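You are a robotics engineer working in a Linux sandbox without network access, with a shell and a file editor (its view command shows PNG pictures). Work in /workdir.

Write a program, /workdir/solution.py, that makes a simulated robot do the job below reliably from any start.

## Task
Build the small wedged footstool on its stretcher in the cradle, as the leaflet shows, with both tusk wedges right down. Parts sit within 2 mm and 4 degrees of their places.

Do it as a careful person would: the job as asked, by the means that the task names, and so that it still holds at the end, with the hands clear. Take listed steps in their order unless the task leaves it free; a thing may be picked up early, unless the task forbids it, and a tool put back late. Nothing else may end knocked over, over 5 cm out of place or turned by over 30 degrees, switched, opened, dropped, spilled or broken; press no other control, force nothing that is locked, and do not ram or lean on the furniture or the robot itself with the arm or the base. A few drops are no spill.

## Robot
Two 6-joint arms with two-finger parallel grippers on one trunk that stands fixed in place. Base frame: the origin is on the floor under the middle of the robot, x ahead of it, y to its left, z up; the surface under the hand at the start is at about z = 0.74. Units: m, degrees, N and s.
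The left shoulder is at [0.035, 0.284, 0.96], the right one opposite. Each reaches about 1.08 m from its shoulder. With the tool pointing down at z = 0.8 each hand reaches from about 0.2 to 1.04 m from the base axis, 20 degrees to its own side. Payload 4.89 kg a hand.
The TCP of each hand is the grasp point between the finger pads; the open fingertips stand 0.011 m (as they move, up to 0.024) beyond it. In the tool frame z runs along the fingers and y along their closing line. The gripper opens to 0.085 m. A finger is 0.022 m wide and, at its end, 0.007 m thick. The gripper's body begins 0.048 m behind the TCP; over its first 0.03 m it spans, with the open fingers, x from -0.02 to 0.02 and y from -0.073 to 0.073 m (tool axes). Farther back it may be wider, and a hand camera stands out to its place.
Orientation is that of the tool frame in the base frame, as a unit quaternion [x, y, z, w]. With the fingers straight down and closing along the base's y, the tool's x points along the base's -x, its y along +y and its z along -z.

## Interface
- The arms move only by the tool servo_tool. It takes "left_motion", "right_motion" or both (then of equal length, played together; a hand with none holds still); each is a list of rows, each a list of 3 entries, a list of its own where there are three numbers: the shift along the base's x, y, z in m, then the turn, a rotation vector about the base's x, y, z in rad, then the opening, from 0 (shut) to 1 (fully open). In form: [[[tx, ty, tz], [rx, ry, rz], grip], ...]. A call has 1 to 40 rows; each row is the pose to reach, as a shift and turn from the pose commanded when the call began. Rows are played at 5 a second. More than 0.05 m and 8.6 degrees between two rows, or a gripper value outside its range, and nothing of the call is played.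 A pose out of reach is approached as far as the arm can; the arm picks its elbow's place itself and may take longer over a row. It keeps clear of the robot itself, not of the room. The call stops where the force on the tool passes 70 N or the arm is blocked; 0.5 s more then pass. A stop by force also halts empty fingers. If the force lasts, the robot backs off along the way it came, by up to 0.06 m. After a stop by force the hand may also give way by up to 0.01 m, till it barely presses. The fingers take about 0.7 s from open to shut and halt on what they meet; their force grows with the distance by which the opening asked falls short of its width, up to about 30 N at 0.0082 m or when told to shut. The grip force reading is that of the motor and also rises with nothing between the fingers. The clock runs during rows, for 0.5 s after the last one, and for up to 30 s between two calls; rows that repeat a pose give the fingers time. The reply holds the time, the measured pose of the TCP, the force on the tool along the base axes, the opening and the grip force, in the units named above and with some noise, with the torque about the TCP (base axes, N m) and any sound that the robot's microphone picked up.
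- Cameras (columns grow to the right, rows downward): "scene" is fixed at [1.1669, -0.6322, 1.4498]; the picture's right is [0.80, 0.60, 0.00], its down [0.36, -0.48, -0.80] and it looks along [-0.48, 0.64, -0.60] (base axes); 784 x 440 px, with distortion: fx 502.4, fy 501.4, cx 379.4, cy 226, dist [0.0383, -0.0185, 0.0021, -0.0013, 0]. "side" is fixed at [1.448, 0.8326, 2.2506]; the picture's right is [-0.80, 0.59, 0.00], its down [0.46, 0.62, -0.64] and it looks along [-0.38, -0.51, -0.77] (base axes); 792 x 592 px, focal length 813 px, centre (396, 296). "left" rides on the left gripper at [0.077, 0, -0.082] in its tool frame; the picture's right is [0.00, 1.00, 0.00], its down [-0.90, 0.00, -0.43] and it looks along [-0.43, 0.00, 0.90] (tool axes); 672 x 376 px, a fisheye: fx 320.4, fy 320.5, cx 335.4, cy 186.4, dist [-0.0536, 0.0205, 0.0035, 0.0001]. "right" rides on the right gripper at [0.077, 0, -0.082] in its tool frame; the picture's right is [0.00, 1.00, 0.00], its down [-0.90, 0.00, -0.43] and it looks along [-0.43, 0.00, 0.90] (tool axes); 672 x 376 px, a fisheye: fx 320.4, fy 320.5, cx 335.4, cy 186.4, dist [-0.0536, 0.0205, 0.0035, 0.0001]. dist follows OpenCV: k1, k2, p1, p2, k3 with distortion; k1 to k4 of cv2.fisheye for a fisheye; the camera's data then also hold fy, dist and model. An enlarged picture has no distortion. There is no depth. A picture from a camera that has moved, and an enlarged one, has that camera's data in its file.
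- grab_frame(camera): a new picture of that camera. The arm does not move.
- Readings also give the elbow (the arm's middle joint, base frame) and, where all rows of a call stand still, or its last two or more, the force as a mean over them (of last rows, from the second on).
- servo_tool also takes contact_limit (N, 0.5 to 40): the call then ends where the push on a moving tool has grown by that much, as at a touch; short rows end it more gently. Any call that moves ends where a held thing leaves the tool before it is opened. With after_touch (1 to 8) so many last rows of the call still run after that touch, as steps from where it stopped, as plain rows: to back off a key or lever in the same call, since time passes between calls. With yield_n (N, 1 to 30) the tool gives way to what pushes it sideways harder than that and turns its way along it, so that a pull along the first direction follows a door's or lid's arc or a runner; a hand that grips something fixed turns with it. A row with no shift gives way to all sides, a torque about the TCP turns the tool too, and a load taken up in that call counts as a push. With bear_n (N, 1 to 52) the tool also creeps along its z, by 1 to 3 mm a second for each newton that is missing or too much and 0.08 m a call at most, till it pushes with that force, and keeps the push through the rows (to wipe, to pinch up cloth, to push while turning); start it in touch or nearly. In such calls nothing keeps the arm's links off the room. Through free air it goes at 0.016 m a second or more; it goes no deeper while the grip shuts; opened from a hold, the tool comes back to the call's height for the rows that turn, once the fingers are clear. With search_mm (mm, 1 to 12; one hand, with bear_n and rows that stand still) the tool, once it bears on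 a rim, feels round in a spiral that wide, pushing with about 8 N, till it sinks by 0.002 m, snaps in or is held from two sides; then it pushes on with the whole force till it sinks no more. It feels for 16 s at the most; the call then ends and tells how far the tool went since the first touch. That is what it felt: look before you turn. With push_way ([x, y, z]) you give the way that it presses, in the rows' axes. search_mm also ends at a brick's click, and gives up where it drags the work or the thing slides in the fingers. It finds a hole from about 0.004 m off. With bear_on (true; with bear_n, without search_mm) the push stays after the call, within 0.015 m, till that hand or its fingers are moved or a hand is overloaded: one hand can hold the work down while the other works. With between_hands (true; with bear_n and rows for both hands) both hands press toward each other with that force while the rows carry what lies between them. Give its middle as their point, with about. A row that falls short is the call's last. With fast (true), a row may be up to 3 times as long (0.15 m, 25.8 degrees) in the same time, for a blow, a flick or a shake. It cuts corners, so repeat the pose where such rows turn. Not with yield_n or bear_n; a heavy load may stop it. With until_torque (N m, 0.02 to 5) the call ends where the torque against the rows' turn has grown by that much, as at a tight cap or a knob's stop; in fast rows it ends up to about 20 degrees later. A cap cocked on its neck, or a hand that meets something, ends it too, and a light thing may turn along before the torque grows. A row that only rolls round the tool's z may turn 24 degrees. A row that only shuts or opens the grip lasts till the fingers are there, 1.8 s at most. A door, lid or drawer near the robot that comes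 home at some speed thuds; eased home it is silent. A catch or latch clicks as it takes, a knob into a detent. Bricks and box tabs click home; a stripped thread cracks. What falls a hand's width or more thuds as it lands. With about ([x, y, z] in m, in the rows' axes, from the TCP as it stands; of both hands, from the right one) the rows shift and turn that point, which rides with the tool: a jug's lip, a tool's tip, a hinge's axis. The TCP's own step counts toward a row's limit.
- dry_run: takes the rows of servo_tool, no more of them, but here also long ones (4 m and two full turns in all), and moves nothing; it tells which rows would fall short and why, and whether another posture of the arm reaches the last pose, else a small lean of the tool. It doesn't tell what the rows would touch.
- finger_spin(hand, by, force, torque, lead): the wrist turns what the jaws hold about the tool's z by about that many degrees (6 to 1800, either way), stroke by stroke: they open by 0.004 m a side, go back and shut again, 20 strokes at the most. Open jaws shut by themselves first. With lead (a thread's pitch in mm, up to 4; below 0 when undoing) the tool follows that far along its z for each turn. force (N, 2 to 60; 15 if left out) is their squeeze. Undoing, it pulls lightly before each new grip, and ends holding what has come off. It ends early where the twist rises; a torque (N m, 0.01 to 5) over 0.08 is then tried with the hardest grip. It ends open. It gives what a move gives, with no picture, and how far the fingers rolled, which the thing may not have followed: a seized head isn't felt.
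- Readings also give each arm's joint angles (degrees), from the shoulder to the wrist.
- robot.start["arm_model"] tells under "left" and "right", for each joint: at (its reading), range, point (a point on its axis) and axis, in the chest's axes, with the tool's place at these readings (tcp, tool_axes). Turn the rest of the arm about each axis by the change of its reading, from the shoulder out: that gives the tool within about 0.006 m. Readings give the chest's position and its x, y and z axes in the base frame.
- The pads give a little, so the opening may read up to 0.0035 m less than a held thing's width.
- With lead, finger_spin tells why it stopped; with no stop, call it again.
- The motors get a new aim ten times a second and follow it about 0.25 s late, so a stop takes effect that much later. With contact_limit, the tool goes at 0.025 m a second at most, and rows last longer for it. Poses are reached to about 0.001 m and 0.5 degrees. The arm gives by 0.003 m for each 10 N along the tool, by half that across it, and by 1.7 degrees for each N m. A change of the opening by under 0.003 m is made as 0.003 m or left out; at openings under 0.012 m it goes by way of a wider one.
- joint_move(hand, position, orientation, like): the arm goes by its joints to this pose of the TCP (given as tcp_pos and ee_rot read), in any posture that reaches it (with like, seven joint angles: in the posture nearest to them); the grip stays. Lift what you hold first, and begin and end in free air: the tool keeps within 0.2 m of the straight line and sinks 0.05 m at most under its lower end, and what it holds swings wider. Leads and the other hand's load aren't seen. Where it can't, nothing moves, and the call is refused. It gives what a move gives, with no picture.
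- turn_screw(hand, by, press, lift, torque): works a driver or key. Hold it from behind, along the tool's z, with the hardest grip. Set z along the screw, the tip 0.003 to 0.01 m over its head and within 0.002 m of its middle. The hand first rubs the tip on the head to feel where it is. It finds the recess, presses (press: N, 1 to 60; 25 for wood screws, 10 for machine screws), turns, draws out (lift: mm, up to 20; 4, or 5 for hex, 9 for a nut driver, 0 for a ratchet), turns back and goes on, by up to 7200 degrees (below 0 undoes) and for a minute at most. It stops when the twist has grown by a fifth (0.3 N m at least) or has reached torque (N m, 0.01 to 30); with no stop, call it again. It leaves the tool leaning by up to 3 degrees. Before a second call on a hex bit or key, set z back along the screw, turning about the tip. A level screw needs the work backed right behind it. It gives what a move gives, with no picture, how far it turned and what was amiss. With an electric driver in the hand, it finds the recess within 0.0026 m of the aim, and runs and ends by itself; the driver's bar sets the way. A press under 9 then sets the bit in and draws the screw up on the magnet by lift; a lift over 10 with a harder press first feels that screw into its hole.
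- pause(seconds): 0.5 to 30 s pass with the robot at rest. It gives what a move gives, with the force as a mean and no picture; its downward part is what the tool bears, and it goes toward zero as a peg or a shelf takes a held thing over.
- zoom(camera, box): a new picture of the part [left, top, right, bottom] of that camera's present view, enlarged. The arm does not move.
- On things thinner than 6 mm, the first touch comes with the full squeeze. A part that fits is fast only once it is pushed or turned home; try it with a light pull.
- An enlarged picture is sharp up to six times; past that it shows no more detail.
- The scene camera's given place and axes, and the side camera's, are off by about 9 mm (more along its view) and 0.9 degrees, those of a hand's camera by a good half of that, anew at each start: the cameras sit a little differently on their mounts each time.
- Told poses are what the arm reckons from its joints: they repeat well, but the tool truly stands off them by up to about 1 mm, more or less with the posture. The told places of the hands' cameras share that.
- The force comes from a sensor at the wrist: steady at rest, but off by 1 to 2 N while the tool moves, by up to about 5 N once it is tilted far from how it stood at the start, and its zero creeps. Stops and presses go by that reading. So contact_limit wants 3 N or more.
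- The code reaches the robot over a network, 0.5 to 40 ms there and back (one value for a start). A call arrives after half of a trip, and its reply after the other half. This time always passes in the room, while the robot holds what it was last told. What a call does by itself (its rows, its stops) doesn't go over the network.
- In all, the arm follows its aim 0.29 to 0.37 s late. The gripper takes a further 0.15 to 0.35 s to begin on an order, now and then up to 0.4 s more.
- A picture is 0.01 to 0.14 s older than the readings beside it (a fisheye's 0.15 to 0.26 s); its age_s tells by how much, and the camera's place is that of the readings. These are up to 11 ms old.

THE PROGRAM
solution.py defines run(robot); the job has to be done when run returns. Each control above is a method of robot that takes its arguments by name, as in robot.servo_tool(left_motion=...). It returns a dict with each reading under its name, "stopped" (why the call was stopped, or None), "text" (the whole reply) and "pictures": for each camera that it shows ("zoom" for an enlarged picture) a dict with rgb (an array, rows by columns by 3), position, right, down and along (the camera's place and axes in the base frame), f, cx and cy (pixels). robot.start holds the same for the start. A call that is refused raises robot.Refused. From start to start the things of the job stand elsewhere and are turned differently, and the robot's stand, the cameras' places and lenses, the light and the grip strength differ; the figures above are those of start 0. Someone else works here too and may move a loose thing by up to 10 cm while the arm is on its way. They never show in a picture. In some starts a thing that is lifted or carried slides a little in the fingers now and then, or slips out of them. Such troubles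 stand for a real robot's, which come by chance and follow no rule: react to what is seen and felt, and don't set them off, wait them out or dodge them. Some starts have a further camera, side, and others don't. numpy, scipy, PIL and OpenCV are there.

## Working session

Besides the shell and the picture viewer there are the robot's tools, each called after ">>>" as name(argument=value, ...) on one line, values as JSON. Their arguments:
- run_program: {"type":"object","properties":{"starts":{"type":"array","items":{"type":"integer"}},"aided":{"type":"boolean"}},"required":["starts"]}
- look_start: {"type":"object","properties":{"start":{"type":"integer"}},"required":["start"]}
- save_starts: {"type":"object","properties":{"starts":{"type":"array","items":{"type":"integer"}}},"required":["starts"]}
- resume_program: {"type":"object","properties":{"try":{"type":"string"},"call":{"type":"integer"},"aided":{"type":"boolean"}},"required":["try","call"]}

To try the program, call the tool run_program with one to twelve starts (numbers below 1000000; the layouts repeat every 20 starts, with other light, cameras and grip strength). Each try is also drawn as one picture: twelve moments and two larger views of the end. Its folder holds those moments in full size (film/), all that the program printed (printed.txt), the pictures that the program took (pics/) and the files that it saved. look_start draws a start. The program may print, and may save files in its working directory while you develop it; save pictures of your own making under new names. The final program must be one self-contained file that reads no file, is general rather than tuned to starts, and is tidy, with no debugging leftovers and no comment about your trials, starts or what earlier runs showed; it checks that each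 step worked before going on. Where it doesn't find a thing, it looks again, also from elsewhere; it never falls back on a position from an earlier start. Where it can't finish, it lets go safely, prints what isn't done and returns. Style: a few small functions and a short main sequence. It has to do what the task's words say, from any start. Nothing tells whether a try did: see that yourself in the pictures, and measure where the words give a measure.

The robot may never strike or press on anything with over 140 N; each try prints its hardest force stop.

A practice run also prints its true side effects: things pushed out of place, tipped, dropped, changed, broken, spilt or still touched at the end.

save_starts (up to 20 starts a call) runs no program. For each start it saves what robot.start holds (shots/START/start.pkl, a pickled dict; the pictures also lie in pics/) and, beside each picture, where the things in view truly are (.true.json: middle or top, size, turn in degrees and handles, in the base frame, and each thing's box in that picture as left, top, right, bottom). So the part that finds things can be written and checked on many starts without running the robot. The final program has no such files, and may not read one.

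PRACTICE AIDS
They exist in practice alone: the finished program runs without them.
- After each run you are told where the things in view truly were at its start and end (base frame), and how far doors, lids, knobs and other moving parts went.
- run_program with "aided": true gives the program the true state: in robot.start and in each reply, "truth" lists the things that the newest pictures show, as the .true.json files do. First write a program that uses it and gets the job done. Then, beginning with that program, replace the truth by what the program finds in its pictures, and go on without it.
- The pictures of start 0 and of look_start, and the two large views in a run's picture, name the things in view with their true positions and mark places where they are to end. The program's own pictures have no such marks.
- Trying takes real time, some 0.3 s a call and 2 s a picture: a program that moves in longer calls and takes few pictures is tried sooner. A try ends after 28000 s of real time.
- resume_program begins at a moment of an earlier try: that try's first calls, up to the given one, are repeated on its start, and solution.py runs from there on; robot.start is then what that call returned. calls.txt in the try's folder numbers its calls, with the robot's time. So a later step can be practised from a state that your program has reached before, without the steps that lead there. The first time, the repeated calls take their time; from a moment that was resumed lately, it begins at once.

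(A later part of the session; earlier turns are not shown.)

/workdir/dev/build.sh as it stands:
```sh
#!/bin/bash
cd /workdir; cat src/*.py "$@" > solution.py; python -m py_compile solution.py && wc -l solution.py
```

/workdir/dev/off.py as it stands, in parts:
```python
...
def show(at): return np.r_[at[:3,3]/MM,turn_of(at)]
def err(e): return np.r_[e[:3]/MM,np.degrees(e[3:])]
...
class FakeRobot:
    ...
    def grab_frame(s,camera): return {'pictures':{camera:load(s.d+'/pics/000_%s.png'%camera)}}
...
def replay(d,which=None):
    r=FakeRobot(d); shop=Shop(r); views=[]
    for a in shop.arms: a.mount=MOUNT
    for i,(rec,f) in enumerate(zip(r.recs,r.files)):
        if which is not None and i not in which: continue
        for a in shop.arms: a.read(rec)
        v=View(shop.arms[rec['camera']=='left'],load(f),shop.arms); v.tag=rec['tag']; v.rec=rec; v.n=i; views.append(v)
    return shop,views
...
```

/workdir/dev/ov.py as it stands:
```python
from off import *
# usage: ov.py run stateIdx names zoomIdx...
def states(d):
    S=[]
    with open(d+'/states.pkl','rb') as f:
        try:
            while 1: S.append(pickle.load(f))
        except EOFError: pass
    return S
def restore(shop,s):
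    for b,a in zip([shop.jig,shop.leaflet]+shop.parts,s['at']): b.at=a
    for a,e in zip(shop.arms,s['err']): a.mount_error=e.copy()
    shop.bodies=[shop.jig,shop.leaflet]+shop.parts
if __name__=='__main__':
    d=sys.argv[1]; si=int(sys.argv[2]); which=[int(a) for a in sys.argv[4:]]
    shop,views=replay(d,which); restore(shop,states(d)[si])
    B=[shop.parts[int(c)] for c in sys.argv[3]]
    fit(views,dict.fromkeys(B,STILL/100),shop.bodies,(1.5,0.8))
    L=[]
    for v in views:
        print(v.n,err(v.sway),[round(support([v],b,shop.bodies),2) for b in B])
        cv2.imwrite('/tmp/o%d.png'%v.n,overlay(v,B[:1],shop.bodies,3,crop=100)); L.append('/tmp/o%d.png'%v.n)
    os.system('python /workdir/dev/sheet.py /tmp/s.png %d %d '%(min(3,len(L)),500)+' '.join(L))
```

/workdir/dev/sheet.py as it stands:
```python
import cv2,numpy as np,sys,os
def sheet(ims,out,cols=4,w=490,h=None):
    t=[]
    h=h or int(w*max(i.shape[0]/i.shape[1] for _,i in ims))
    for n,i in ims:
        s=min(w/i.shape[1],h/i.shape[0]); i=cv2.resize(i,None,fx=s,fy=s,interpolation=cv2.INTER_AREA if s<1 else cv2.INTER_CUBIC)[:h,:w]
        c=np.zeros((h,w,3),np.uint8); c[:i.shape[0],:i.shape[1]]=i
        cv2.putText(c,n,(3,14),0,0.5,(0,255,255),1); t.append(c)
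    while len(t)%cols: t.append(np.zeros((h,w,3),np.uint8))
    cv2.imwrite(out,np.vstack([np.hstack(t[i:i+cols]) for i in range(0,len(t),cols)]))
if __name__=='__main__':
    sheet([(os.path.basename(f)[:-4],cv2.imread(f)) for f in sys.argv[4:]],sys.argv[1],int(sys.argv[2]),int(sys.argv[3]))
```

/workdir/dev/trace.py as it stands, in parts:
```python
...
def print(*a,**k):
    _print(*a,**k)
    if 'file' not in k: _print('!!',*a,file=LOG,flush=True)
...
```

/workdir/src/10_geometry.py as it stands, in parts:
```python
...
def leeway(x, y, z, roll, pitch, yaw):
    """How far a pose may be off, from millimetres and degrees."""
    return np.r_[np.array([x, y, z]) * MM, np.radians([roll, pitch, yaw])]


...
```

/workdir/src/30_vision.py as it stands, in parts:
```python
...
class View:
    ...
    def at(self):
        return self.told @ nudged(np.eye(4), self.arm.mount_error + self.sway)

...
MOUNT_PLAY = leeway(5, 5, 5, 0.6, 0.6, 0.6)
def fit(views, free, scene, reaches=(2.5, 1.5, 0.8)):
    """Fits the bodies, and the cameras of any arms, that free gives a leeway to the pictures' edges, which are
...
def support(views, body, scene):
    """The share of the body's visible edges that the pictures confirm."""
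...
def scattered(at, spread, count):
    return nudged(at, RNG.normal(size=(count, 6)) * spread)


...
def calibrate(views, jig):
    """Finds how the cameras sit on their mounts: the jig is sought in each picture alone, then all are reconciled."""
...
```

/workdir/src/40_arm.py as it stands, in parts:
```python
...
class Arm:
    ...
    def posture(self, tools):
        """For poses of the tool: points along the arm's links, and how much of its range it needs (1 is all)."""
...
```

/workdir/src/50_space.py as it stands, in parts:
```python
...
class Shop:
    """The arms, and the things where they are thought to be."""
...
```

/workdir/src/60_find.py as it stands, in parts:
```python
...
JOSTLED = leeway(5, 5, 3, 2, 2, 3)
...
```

```bash
cd /workdir && ls runs/018_start2 runs/018_start2/film; grep -n " 72[0-9]\.\| 73[0-9]\.\| 74[0-4]\." runs/018_start2/calls.txt | cut -c1-250; grep -n "fit wedge\|^!!\|^> rake" runs/018_start2/log.txt | sed -n 12,70p | sed 's/  */ /g' | cut -c1-160
```

```text
runs/018_start2:
calls.txt
film
film.png
log.txt
pics
printed.txt
solution.py
states.pkl
zooms.pkl

runs/018_start2/film:
00_0s.png
01_59s.png
02_124s.png
03_212s.png
04_340s.png
05_537s.png
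06_935s.png
07_1157s.png
08_1433s.png
09_1766s.png
10_2211s.png
11_2617s.png
261:261 723.1 s servo_tool
262:262 728.2 s servo_tool
263:263 730.0 s servo_tool
264:264 732.3 s servo_tool
265:265 737.1 s servo_tool
266:266 738.5 s servo_tool
267:267 743.4 s servo_tool
363: fit wedge 3 sup 0.79 moved [ 0. -0.1 -0.4 -0. -0. 0.2] err [0.1 1.1 2.8] true [0.84, -0.32, 0.788] yaw 90.0 tilt 0
364: fit wedge 3 sup 0.58 moved [-0.3 -0.6 -0.5 0.2 0. 0. ] err [-1.9 1.4 2.8] true [0.822, -0.102, 0.759] yaw 142.0 tilt 85
404:> rake wedge
413:!! Mishap: the right hand was held up
455: fit wedge 3 sup 0.77 moved [-0.1 -0.1 -0.4 -0. -0. -0.1] err [ 0. 0.4 -0.4] true [0.84, -0.32, 0.788] yaw 90.0 tilt 0
456: fit wedge 3 sup 0.07 moved [ 0.4 0.9 -0.1 0. -0. 0.3] err [59.6 2.1 -0.5] true [0.822, -0.102, 0.759] yaw 144.0 tilt 85
459: fit wedge 15 sup 0.66 moved [-60.3 -0.4 0. -0.3 1.8 1.9] err [-1.1 0.9 -0.3] true [0.822, -0.102, 0.759] yaw 144.0 tilt 85
472: fit wedge 15 sup 0.69 moved [ 0.1 0.1 0.2 0.3 -1.6 -0.1] err [-1. 1. -0.1] true [0.822, -0.102, 0.759] yaw 144.0 tilt 85
479:> rake wedge
488:!! Mishap: the right hand was held up
530: fit wedge 3 sup 0.80 moved [-0.1 0.2 -0.3 -0. -0. -0.2] err [-0.2 0.5 -0.8] true [0.84, -0.32, 0.788] yaw 90.0 tilt 0
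531: fit wedge 3 sup 0.08 moved [ 12.9 -21.6 2.8 0. 0. -0.1] err [ 69.9 -19.5 2.6] true [0.824, -0.103, 0.759] yaw 150.0 tilt 85
534: fit wedge 15 sup 0.63 moved [-57.2 -1. -0.5 -0.2 -0.4 5.9] err [-0.2 1.1 -0.7] true [0.824, -0.103, 0.759] yaw 150.0 tilt 85
547: fit wedge 15 sup 0.69 moved [ 0.1 0.2 -0.3 0. 0.3 -0.1] err [-0.1 1.4 -1. ] true [0.824, -0.103, 0.759] yaw 150.0 tilt 85
571:> rake wedge
589: fit wedge 15 sup 0.70 moved [-60.2 -0.2 -0.1 -0.2 -0.4 0. ] err [-0.3 0.2 -1.1] true [0.824, -0.102, 0.759] yaw 150.0 tilt 85
596:> rake wedge
615: fit wedge 15 sup 0.73 moved [-56.6 -4.3 -0. -0.1 0. -3.3] err [-0.9 0.9 -1.1] true [0.828, -0.107, 0.759] yaw 146.0 tilt 85
622:> rake wedge
641: fit wedge 15 sup 0.68 moved [-52.3 -32.6 -0.2 0.1 -0.2 -2.4] err [-0.3 0.3 -1.3] true [0.827, -0.109, 0.759] yaw 144.0 tilt 85
648:> rake wedge
666: fit wedge 15 sup 0.72 moved [-51.5 -28.5 0.2 0.2 0.8 2.4] err [-0.9 0.8 -1.1] true [0.828, -0.108, 0.759] yaw 146.0 tilt 85
673:> rake wedge
682:!! Mishap: the right hand was held up
725: fit wedge 3 sup 0.66 moved [ 0.1 0.3 -0.6 -0.1 -0. -0.1] err [ 0.5 0.2 -6.8] true [0.84, -0.32, 0.788] yaw 90.0 tilt 0
726: fit wedge 3 sup 0.11 moved [-6.9 9.8 1.1 -1.6 -0.2 -4.4] err [45.5 39.3 -5.2] true [0.827, -0.107, 0.759] yaw 147.0 tilt 85
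729: fit wedge 15 sup 0.65 moved [-52.8 -29.5 0.5 -0.6 -0.6 0.3] err [-0.5 -0.1 -5.8] true [0.827, -0.107, 0.759] yaw 147.0 tilt 85
742: fit wedge 15 sup 0.53 moved [ 1.5 0.5 0.9 0.5 0.2 -0.1] err [ 1. 0.4 -4.9] true [0.827, -0.107, 0.759] yaw 147.0 tilt 85
743: fit wedge 8 sup 0.57 moved [-0.7 0.3 -1.8 -0.2 -0.6 0. ] err [ 0.2 0.7 -6.8] true [0.827, -0.107, 0.759] yaw 147.0 tilt 85
750:> rake wedge
769: fit wedge 15 sup 0.61 moved [-52.6 -31.3 -0.5 -0.2 -0.2 -0. ] err [-0.4 -0.6 -7.3] true [0.827, -0.107, 0.759] yaw 146.0 tilt 85
776:> rake wedge
794: fit wedge 15 sup 0.53 moved [-58.1 -15.4 -1.4 -0.1 -1. -0.1] err [-0.5 -0.5 -8.7] true [0.827, -0.107, 0.759] yaw 146.0 tilt 85
795: fit wedge 8 sup 0.54 moved [ 0.1 0.2 0.1 -0. -0.6 -0.1] err [-0.3 -0.3 -8.5] true [0.827, -0.107, 0.759] yaw 146.0 tilt 85
796: fit wedge 8 sup 0.53 moved [-0.2 -0.2 -0.1 0.1 0.8 0.2] err [-0.5 -0.4 -8.6] true [0.827, -0.107, 0.759] yaw 146.0 tilt 85
797: fit wedge 8 sup 0.53 moved [-0. 0. 0. 0.2 0.4 0.1] err [-0.6 -0.4 -8.6] true [0.827, -0.107, 0.759] yaw 146.0 tilt 85
804:> rake wedge
822: fit wedge 15 sup 0.71 moved [-53.6 -16.5 4.1 -0.2 1.8 7.4] err [-0.2 -1.3 -4.5] true [0.831, -0.107, 0.759] yaw 154.0 tilt 85
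829:> rake wedge
848: fit wedge 15 sup 0.57 moved [-53.1 -30.7 -3. 0. -1.4 -1.2] err [-0.4 -0. -7.5] true [0.83, -0.109, 0.759] yaw 153.0 tilt 85
855:> rake wedge
873: fit wedge 15 sup 0.58 moved [-53. -31.3 -0.1 0.1 0.1 -0.4] err [-0.5 -0.4 -7.6] true [0.829, -0.11, 0.759] yaw 153.0 tilt 85
880:> rake wedge
898: fit wedge 15 sup 0.68 moved [-30.1 2.5 1.6 -0.1 0.4 21.5] err [-0.6 -0.4 -5.9] true [0.857, -0.123, 0.759] yaw 174.0 tilt 85
910: fit wedge 3 sup 0.66 moved [ 1.9 1.7 -3.3 0.5 0.3 0.1] err [ 1.3 1.3 -9.2] true [0.857, -0.123, 0.759] yaw 174.0 tilt 85
916: fit wedge 3 sup 0.59 moved [-1. -3. 1.1 -0. -0. -0. ] err [ 0.3 -1.7 -8. ] true [0.857, -0.123, 0.759] yaw 174.0 tilt 85
920:!! Mishap: the fingers met something before they were round the wedge
965: fit wedge 3 sup 0.81 moved [ 0.1 -0.1 -0.1 -0. -0. 0.2] err [-0.1 0.4 -1.2] true [0.84, -0.32, 0.788] yaw 90.0 tilt 0
966: fit wedge 3 sup 0.68 moved [-0.3 2. 1.5 -0.3 0.1 -0.1] err [-0.5 0.8 -1.5] true [0.857, -0.123, 0.759] yaw 174.0 tilt 85
977: fit wedge 3 sup 0.69 moved [-0.1 0.3 0.1 0. -0.4 0.1] err [-0.5 0.8 -1.3] true [0.857, -0.123, 0.759] yaw 174.0 tilt 85
983: fit wedge 3 sup 0.67 moved [ 0.2 -0.7 0.5 0.3 -0.5 -0.2] err [-0.3 0.1 -0.9] true [0.857, -0.123, 0.759] yaw 174.0 tilt 85
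992: fit wedge held 3 sup 0.63 moved [-0.2 0. 0.3 -0. 0.7 0.1] err [ 0.1 0.1 -1.1] true [0.777, -0.234, 0.81] yaw 158.0 tilt 84
993: fit wedge held 1 sup 0.37 moved [ -0.6 0. 0.7 170.1 0.2 59. ] err [ 0.3 0.5 -1.9] true [0.777, -0.234, 0.81] yaw 158.0 tilt 84
996: fit wedge held 3 sup 0.64 moved [ 0.2 0.3 -0.3 -1.7 0.7 -0.5] err [-0.8 0.1 -0.4] true [0.701, -0.337, 0.788] yaw 142.0 tilt 84
997: fit wedge held 1 sup 0.40 moved [ -0.8 -0. 1.1 170.5 0.5 57.6] err [-0.5 0.6 -1.6] true [0.701, -0.337, 0.788] yaw 142.0 tilt 84
1003: fit wedge held 3 sup 0.64 moved [ 0.4 0. 0.1 -0. -1.1 0. ] err [-0.3 0.1 -0.4] true [0.67, -0.38, 0.774] yaw 135.0 tilt 84
1004: fit wedge held 1 sup 0.40 moved [ 0.4 -0. -1. -170.5 -0.6 -57.6] err [-0.4 -0. 0.6] true [0.67, -0.38, 0.774] yaw 135.0 tilt 84
1019: fit wedge 3 sup 0.69 moved [-0.3 0.5 -0.3 -0.3 -0.3 -0.2] err [-0.7 0.1 -1.5] true [0.67, -0.379, 0.759] yaw 135.0 tilt 85
1038: fit wedge 3 sup 0.72 moved [ 0.2 0.1 -0.1 0.3 -0. -0. ] err [-0.4 0.1 -1.6] true [0.67, -0.379, 0.759] yaw 135.0 tilt 85
```

```bash
cd /workdir && cat > dev/x_peek.py <<'EOF'
def run(robot):
    print(robot.start['text'][:1500])
    shop=Shop(robot)
    for a in shop.arms:
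        links,strain=a.posture(a.tool[None]); print(a.name,strain,a.tool[:3,2].round(2),(links[0][::8]*1000).round())
    for c in ('scene','side'):
        try: robot.grab_frame(camera=c)
        except Exception as e: print(e)
EOF
dev/build.sh dev/x_peek.py
```

```text
1273 solution.py
```

>>> resume_program(try="018_start2", call=265, aided=true)

```text
start 2: the program ran to its end; ended at 737 s after 4 calls; force stops 0; side effects: footstool leaflet is still touched; picture: runs/019_start2/film.png
truly, at the start (base frame, m): stool end middle [0.68, -0.295, 0.826], turned 90.0 degrees; stool end middle [0.655, 0.26, 0.826], turned -180.0 degrees; tusk wedge middle [0.84, -0.32, 0.788], turned 90.0 degrees; tusk wedge middle [0.84, -0.26, 0.788], turned 90.0 degrees; stool seat middle [0.805, 0.265, 0.772], turned 90.0 degrees; footstool leaflet middle [0.473, -0.008, 0.873], turned 90.0 degrees; stool stretcher middle [0.74, -0.03, 0.828], turned 90.0 degrees
truly, at the end (base frame, m): stool end middle [0.74, -0.114, 0.826], turned 90.0 degrees; stool end middle [0.74, 0.054, 0.826], turned -90.0 degrees; tusk wedge middle [0.84, -0.32, 0.788], turned 90.0 degrees; tusk wedge middle [0.822, -0.102, 0.759], turned 144.0 degrees; stool seat middle [0.805, 0.265, 0.772], turned 90.0 degrees; footstool jig board middle [0.76, -0.03, 0.783], turned 90.0 degrees; stool stretcher middle [0.74, -0.03, 0.828], turned 90.0 degrees; footstool leaflet middle [0.474, -0.009, 0.874], turned 90.0 degrees
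time_s: 737.1
left_tcp_pos: [0.5285, 0.4204, 1.1012]
left_ee_rot: [0.001, 1.0, -0.001, -0.001]
left_wrist_force: [-0.2, 1.5, -1.1]
left_mean force: [-0.01, 1.3, -1.06]
left_moment: [-0.19, -0.05, -0.02]
left_finger_gap: 0.0851
left_grip_force: 0.0
left_joint angles: [-16.5, -5.2, 0.0, 101.1, 95.7, 90.0, -16.6]
left_elbow: [0.025, 0.402, 1.3829]
right_tcp_pos: [0.9054, -0.0996, 0.7954]
right_ee_rot: [0.828, -0.48, -0.205, -0.203]
right_wrist_force: [-1.2, -0.8, -1.9]
right_mean force: [-1.12, -0.72, -1.56]
right_moment: [0.25, -0.08, -0.11]
right_finger_gap: 0.0
right_grip_force: 20.6
right_joint angles: [3.7, 73.7, 0.0, 26.7, 92.8, 57.2, -118.3]
right_elbow: [0.4671, -0.3869, 1.08]
right joints allow a turn about the tool's z of: [290.0, -50.0]
the right upper arm leant on something, up to 65 N
chest position: [-0.0015, 0.0004, 0.96]
chest axes: [[1.0, 0.0, 0.0018], [0.0, 1.0, -0.0006], [-0.0018, 0.0006, 1.0]]
hardest press of base, trunk or arm so far: 65 N
right [0.97881091] [-0.14  0.53 -0.83] [[  50. -286.  960.]
 [ 457. -260. 1080.]
 [ 465. -393. 1080.]
 [ 850. -369. 1010.]
 [ 841. -235. 1010.]]
left [0.64019595] [-0. -0. -1.] [[  97.  292.  960.]
 [  59.  281. 1383.]
 [  21.  409. 1383.]
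 [ 395.  521. 1343.]
 [ 433.  392. 1343.]]
```

```bash
cd /workdir && for r in 571,577 596,602 622,628 648,654; do sed -n ${r}p runs/018_start2/log.txt | sed 's/hardest press of base, trunk or arm so far/HP/; s/  */ /g' | cut -c1-330; done; sed -n 684,727p runs/018_start2/log.txt | grep "ZOOM\|fit" | sed 's/  */ /g' | cut -c1-150
```

```text
> rake wedge
 1050.3 right 3 [ 530.5 -419.5 1100.3] F [-0.7, 0.5, -0.9] gap 0.0 23.5 HP: 65 N
 1055.3 right 22 [ 818.9 -135.8 947.8] F [-1.3, -0.6, -1.6] gap 0.0 23.4 HP: 65 N
 1057.5 right 8 [ 846.5 -108.8 795.1] F [-1.5, 0.1, -1.7] gap 0.0 24.2 HP: 65 N
 1059.5 right 14 4 [ 846.8 -108.8 786.8] F [-0.8, -0.4, -1.3] gap 0.0 23.4 HP: 65 N stopped in row 7 (right hand): the force on the tool changed by as much as was asked; the commanded pose now lies on the row's line, as far along as the tool got
 1064.3 right 21 20 [ 907. -111. 807.5] F [-1.7, -0.5, -1.1] gap 0.0 23.5 the right upper arm leant on something, up to 79 N HP: 78 N stops so far: 1 stopped in row 20 (right hand): the arm was blocked (upper arm on something outside); the commanded pose is now the measured one
 1065.7 right 4 [ 907.9 -112.3 823.8] F [-1.6, -0.8, -2.5] gap 0.0 23.5 the right upper arm leant on something, up to 49 N HP: 78 N stops so far: 1
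> rake wedge
 1091.0 right 3 [ 530.2 -419.9 1099.3] F [-0.1, 0.1, -0.7] gap 0.0 14.5 HP: 78 N stops so far: 1
 1096.0 right 22 [832.2 -72.5 873.1] F [0.0, 0.7, -0.4] gap 0.0 14.9 HP: 78 N stops so far: 1
 1097.4 right 4 [832.5 -72.5 806. ] F [-0.3, 0.4, -0.5] gap 0.0 15.1 HP: 78 N stops so far: 1
 1099.9 right 14 4 [831.8 -71.9 792.4] F [-0.4, 0.4, 0.4] gap 0.0 14.8 HP: 78 N stops so far: 1 stopped in row 10 (right hand): the force on the tool changed by as much as was asked; the commanded pose now lies on the row's line, as far along as the tool got
 1102.0 right 21 20 [850.2 -72.3 791.6] F [-0.4, 0.9, 0.2] gap 0.0 15.3 HP: 78 N stops so far: 2, the hardest at 70 N stopped in row 9 (right hand): the force on the tool passed its limit at 70 N (the readings are from after the stop); the commanded pose is now the measured one
 1103.4 right 4 [850.5 -71.5 806.4] F [0.2, 0.8, -1.1] gap 0.0 15.2 HP: 78 N stops so far: 2, the hardest at 70 N
> rake wedge
 1131.3 left 3 [ 530.3 419.9 1100.2] F [0.4, 1.2, -1.4] gap 0.0 23.5 HP: 78 N stops so far: 2, the hardest at 70 N
 1136.3 left 22 [822.1 -44.2 926.4] F [-0.5, 1.0, -1.6] gap 0.0 22.8 HP: 78 N stops so far: 2, the hardest at 70 N
 1138.3 left 7 [836.2 -65.4 801.3] F [0.3, 0.8, -1.4] gap 0.0 23.7 HP: 78 N stops so far: 2, the hardest at 70 N
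 1140.6 left 14 4 [836.4 -65.8 789.1] F [0.2, 0.8, -0.2] gap 0.0 19.1 HP: 78 N stops so far: 2, the hardest at 70 N stopped in row 9 (left hand): the force on the tool changed by as much as was asked; the commanded pose now lies on the row's line, as far along as the tool got
 1145.4 left 21 20 [888.1 -35.9 787.1] F [0.0, 0.5, -1.6] gap 0.0 23.2 HP: 78 N stops so far: 2, the hardest at 70 N
 1146.8 left 4 [888. -36.1 801.9] F [0.2, 0.5, -2.2] gap 0.0 23.4 HP: 78 N stops so far: 2, the hardest at 70 N
> rake wedge
 1176.2 right 3 [ 530.1 -420.2 1099.7] F [-0.6, 1.2, -0.6] gap 0.0 23.4 HP: 78 N stops so far: 2, the hardest at 70 N
 1181.2 right 22 [ 824. -141.6 831.4] F [-1.0, -0.1, -0.8] gap 0.0 23.6 HP: 78 N stops so far: 2, the hardest at 70 N
 1182.4 right 3 [ 824. -141.5 794.8] F [-0.8, 0.1, -1.2] gap 0.0 23.6 HP: 78 N stops so far: 2, the hardest at 70 N
 1184.5 right 14 4 [ 823.8 -141.8 783.6] F [-0.3, -0.1, -0.5] gap 0.0 23.8 HP: 78 N stops so far: 2, the hardest at 70 N stopped in row 8 (right hand): the force on the tool changed by as much as was asked; the commanded pose now lies on the row's line, as far along as the tool got
 1189.2 right 21 20 [ 875.6 -111.8 781. ] F [-0.8, 0.2, -1.0] gap 0.0 23.3 HP: 78 N stops so far: 2, the hardest at 70 N
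 1190.6 right 4 [ 875.7 -111.8 796.3] F [-0.7, 0.6, -1.4] gap 0.0 23.8 HP: 78 N stops so far: 2, the hardest at 70 N
1245.2 ZOOM 126 right overview f 287.2
1247.1 ZOOM 127 right overview f 287.2
1251.7 ZOOM 128 left overview f 287.2
1253.4 ZOOM 129 left overview f 287.2
1260.6 ZOOM 130 right survey f 514.4
1265.1 ZOOM 131 right survey f 514.2
1274.0 ZOOM 132 right survey f 627.5
1277.9 ZOOM 133 right survey f 454.4
1287.9 ZOOM 134 left survey f 512.3
1292.6 ZOOM 135 left survey f 512.3
1301.8 ZOOM 136 left survey f 454.4
1305.2 ZOOM 137 left survey f 624.9
 fit stretcher 3 sup 0.61 moved [ 0.2 -0.1 -0.3 -0.1 -0. -0. ] 
 fit end 3 sup 0.60 moved [ 0. 0.7 -0.3 -0.1 -0. -0. ] err [-0.1 0.3 -6. ] true [0.74, -0.114, 0.826] yaw 90.0 tilt 1
 fit end 3 sup 0.68 moved [ 0.2 -0.1 -0.1 -0.1 -0. 0.1] err [-0.3 -0.1 -5.4] true [0.74, 0.054, 0.826] yaw -90.0 tilt 0
 fit seat 3 sup 0.82 moved [ 0. -0. -0. -0.1 -0. 0. ] err [-0.8 0.1 -5.1] true [0.805, 0.265, 0.772] yaw 90.0 tilt 0
 fit wedge 3 sup 0.66 moved [ 0.1 0.3 -0.6 -0.1 -0. -0.1] err [ 0.5 0.2 -6.8] true [0.84, -0.32, 0.788] yaw 90.0 tilt 0
 fit wedge 3 sup 0.11 moved [-6.9 9.8 1.1 -1.6 -0.2 -4.4] err [45.5 39.3 -5.2] true [0.827, -0.107, 0.759] yaw 147.0 tilt 85
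 fit leaflet 3 sup 0.82 moved [ 0.3 -0.8 -2.5 0. -0. -0.1] 
```

```bash
cd /workdir/dev && cat > c1.py <<'EOF'
from ov import *
d='../runs/018_start2'
shop,V=replay(d,range(126,138)); S=states(d)
for s in S:
    print(s['n'],show(s['at'][0]),err(s['err'][0]),err(s['err'][1]))
for k in range(4):
    restore(shop,S[0]); shop.jig.at=scattered(shop.jig.at,leeway(5,5,8,0,0,0.5),1)[0]; a=show(shop.jig.at)
    calibrate(V,shop.jig); print(a[:3],show(shop.jig.at),err(shop.arms[0].mount_error),err(shop.arms[1].mount_error),support(V,shop.jig,shop.bodies))
EOF
python c1.py | uniq -f1
```

```text
12 [759.32 -29.21 751.31   0.     0.     0.04] [ 1.88 -1.75  8.59  0.07  0.12 -0.11] [ 0.06  1.24 -9.14 -0.54 -0.27 -0.16]
63 [759.35 -29.45 749.91   0.     0.     0.06] [ 1.85 -1.92  9.81  0.1   0.11 -0.13] [ 0.06  0.83 -7.8  -0.51 -0.27 -0.18]
81 [758.38 -29.19 754.57   0.     0.     0.29] [ 1.22 -0.51  5.56  0.07  0.19 -0.35] [  1.69   0.18 -11.16  -0.62  -0.34  -0.52]
96 [759.45 -29.29 751.59   0.     0.     0.07] [ 1.73 -1.44  8.47  0.06  0.13 -0.13] [ 0.26  1.52 -9.14 -0.49 -0.28 -0.19]
114 [759.43 -29.29 751.2    0.     0.     0.04] [ 1.96 -1.52  8.9   0.1   0.11 -0.11] [ 0.4   1.44 -9.11 -0.52 -0.29 -0.13]
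141 [759.68 -29.65 746.18   0.     0.     0.08] [ 1.36 -4.45 13.13  0.09  0.09 -0.14] [-0.16 -0.79 -4.43 -0.55 -0.28 -0.18]
174 [759.3  -29.38 750.94   0.     0.     0.05] [ 1.93 -1.65  8.94  0.09  0.12 -0.13] [ 0.36  1.27 -8.75 -0.48 -0.29 -0.16]
204 [759.35 -29.37 751.42   0.     0.     0.04] [ 1.85 -1.34  8.59  0.09  0.12 -0.12] [ 0.31  1.69 -9.14 -0.49 -0.3  -0.15]
234 [759.31 -29.34 751.48   0.     0.     0.06] [ 1.75 -1.54  8.32  0.09  0.13 -0.11] [ 0.33  1.57 -9.02 -0.49 -0.3  -0.18]
[761.59 -36.15 746.3 ] [759.61 -29.79 745.49   0.03   0.01   0.12] [ 0.84 -5.43 14.25  0.02  0.13 -0.17] [-0.1  -1.73 -3.6  -0.58 -0.27 -0.22] 0.6182518968040079
[756.5  -25.83 741.18] [759.64 -29.81 745.17   0.04   0.01   0.12] [ 0.75 -5.66 14.59  0.02  0.13 -0.17] [-0.17 -1.79 -3.33 -0.57 -0.26 -0.21] 0.6178313774368722
[756.67 -32.08 766.61] [759.5  -29.12 750.88  -0.     0.01   0.09] [ 1.93 -2.68  9.25  0.01  0.07 -0.17] [ 0.27  0.84 -8.49 -0.56 -0.3  -0.18] 0.6544680701290146
[756.8  -30.39 750.95] [759.6  -29.77 746.     0.04   0.01   0.12] [ 0.8  -5.27 13.82  0.02  0.13 -0.17] [-0.21 -1.44 -4.13 -0.57 -0.26 -0.21] 0.6196139213196531
```

```bash
cd /workdir/dev && cat > c2.py <<'EOF'
from ov import *
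for d in sorted(glob.glob('../runs/01[3478]_*')):
    S=states(d); L=[]; last=None
    for s in S:
        if last is None or np.abs(s['at'][0]-last).max()>1e-9: L.append((s['n'],round(float(s['at'][0][2,3]*1000-752),1)))
        last=s['at'][0]
    print(d[8:],*['%d:%s'%l for l in L],end=' | ')
EOF
python c2.py
```

```text
013_start1 12:-0.2 19:-0.2 33:-0.1 | 013_start10 12:-0.4 19:-0.4 33:-0.4 60:-0.3 | 013_start12 12:-1.5 19:-1.5 45:-0.5 52:-0.5 91:-1.0 | 013_start13 12:-0.7 19:-0.7 33:-0.7 | 013_start14 12:-0.3 19:-0.3 33:-0.2 | 013_start2 12:-0.3 19:-0.3 33:-0.3 88:-0.7 | 013_start3 12:-0.5 19:-0.3 33:-0.3 | 013_start4 12:-0.2 19:-0.0 33:-0.1 | 013_start5 12:-0.7 19:-0.6 33:-0.6 | 013_start6 12:-1.0 19:-0.9 33:-0.9 84:0.2 | 013_start7 12:-0.5 19:-0.4 33:-0.4 | 013_start9 12:-1.1 19:-1.0 33:-1.0 | 014_start10 12:-0.5 19:-0.4 36:-0.5 81:-0.6 93:-0.3 105:-0.8 117:-0.8 129:-0.3 | 014_start11 12:-0.1 19:-0.0 36:-0.0 | 014_start12 12:-1.1 19:-1.1 46:-0.6 55:-0.6 86:-2.1 109:-0.8 131:-1.6 143:-1.2 | 014_start15 12:-0.0 20:-0.0 37:0.1 64:-0.3 113:-0.2 | 014_start16 12:-0.5 19:-0.5 36:-0.5 67:0.1 | 014_start17 12:-1.2 19:-1.2 36:-1.2 67:-0.2 | 014_start18 12:-0.5 19:-0.5 37:-0.5 105:-0.1 | 014_start19 12:-1.2 19:-1.3 37:-1.3 | 014_start21 12:1.1 19:1.1 36:1.1 | 014_start23 12:-0.2 19:-0.1 36:-0.1 93:-0.6 | 014_start24 12:0.3 19:0.3 36:0.4 93:0.4 116:0.1 | 014_start8 12:-1.3 19:-1.3 36:-1.2 | 017_start32 12:-0.6 | 017_start35 12:0.1 | 017_start43 12:-0.5 | 017_start45 12:-0.6 | 017_start47 12:-1.1 | 017_start49 12:-0.8 81:-2.1 | 017_start50 12:-0.6 | 017_start52 12:-0.9 | 017_start61 12:-0.8 | 017_start63 12:-0.5 | 017_start64 12:-0.6 | 017_start84 12:-0.7 | 018_start0 12:-0.5 63:-1.9 | 018_start1 12:-1.1 108:-0.3 | 018_start11 12:-0.7 | 018_start13 12:-1.7 | 018_start2 12:-0.7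 63:-2.1 81:2.6 96:-0.4 114:-0.8 141:-5.8 174:-1.1 204:-0.6 234:-0.5 | 018_start3 12:-0.1 63:-0.4 99:-0.8 129:-0.4 | 018_start4 12:-0.9 82:-1.7 94:-1.1 106:-0.1 118:-0.2 130:-0.4 142:-0.6 154:-0.4 166:-0.7 178:-1.0 | 018_start5 12:-0.9 63:-1.0 | 018_start6 12:-0.1 79:-0.4 | 018_start7 12:-1.3 | 018_start8 12:-0.4 | 018_start9 12:-1.8 60:-1.2 77:-0.2 | 
```

```bash
cd /workdir/dev && cat > c3.py <<'EOF'
from ov import *
def surveys(d):
    r=FakeRobot(d); T=[x['tag'] for x in r.recs]
    return [i for i in range(len(T)-11) if T[i:i+12]==['overview']*4+['survey']*8]
cases=[('018_start2',(1,2,5)),('018_start9',(0,1)),('017_start49',(1,)),('018_start0',(1,)),('018_start13',(0,)),('018_start4',(1,)),('014_start21',(0,)),('014_start12',(2,)),('017_start35',(0,)),('017_start47',(0,)),('018_start7',(0,))]
for name,ks in cases[int(sys.argv[1])::2]:
    d='../runs/'+name; I=surveys(d); S=states(d)
    for k in ks:
        i=I[k]; shop,V=replay(d,range(i,i+12)); s=[s for s in S if s['n']>=i+12][0]; out=[]
        for play,reaches,VV in ((JOSTLED,(1.5,0.8),V[4:]),(leeway(10,10,10,.3,.3,.5),(3,2,1.5,1,0.8),V[4:]),(leeway(10,10,10,.3,.3,.5),(3,2,1.5,1,0.8),V)):
            restore(shop,s); z0=shop.jig.at[2,3]
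            fit(VV,{**dict.fromkeys([shop.jig]+shop.parts,play),**dict.fromkeys(shop.arms,MOUNT_PLAY)},shop.bodies,reaches)
            out.append(shop.jig.at[2,3]*1000-752)
        print(name,k,round(z0*1000-752,1),np.array(out),[round(np.degrees(np.arcsin(v.tools[v.arm][2,0]))) for v in V[4:]],flush=True)
EOF
export OMP_NUM_THREADS=1; python c3.py 0 > /tmp/a0 & python c3.py 1 > /tmp/a1; wait; cat /tmp/a0 /tmp/a1
```

```text
018_start2 1 -2.1 [-1.65 -1.37 -1.3 ] [0, 0, 0, -15, 0, 0, 0, 20]
018_start2 2 2.6 [3.07 1.06 1.28] [0, 0, 0, 20, 0, 0, 0, 20]
018_start2 5 -5.8 [-2.88 -0.72 -0.68] [0, 0, -15, 20, 0, 0, 20, -15]
017_start49 1 -2.1 [-0.88 -0.47 -0.69] [0, 0, 0, -15, 0, 0, -15, 20]
018_start13 0 -1.7 [-1.3  -1.2  -1.36] [0, 0, 20, -15, -15, 20, -15, 0]
014_start21 0 1.1 [0.66 0.61 0.71] [20, -15, -15, -15, 0, -15, 20, -15]
017_start35 0 0.1 [0.37 0.41 0.35] [0, 0, 20, -15, -15, 20, -15, 0]
018_start7 0 -1.3 [-0.86 -0.74 -0.76] [0, 0, 20, -15, -15, 0, -15, 20]
018_start9 0 -1.8 [-0.72 -0.42 -0.43] [0, 0, 20, -15, -15, 0, -15, 20]
018_start9 1 -1.2 [-1.03 -1.   -0.89] [20, -15, 0, 0, 20, -15, 20, -15]
018_start0 1 -1.9 [-1.07 -0.54 -0.3 ] [0, 0, 0, -15, 0, 0, 0, 20]
018_start4 1 -1.7 [-1.   -0.78 -0.75] [0, -15, 20, 0, 0, 0, 0, 20]
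014_start12 2 -2.1 [-1.76 -1.69 -1.56] [20, -15, 0, -15, 0, 0, 0, -15]
017_start47 0 -1.1 [-0.41 -0.27 -0.43] [0, 0, 20, -15, -15, 20, -15, 20]
```

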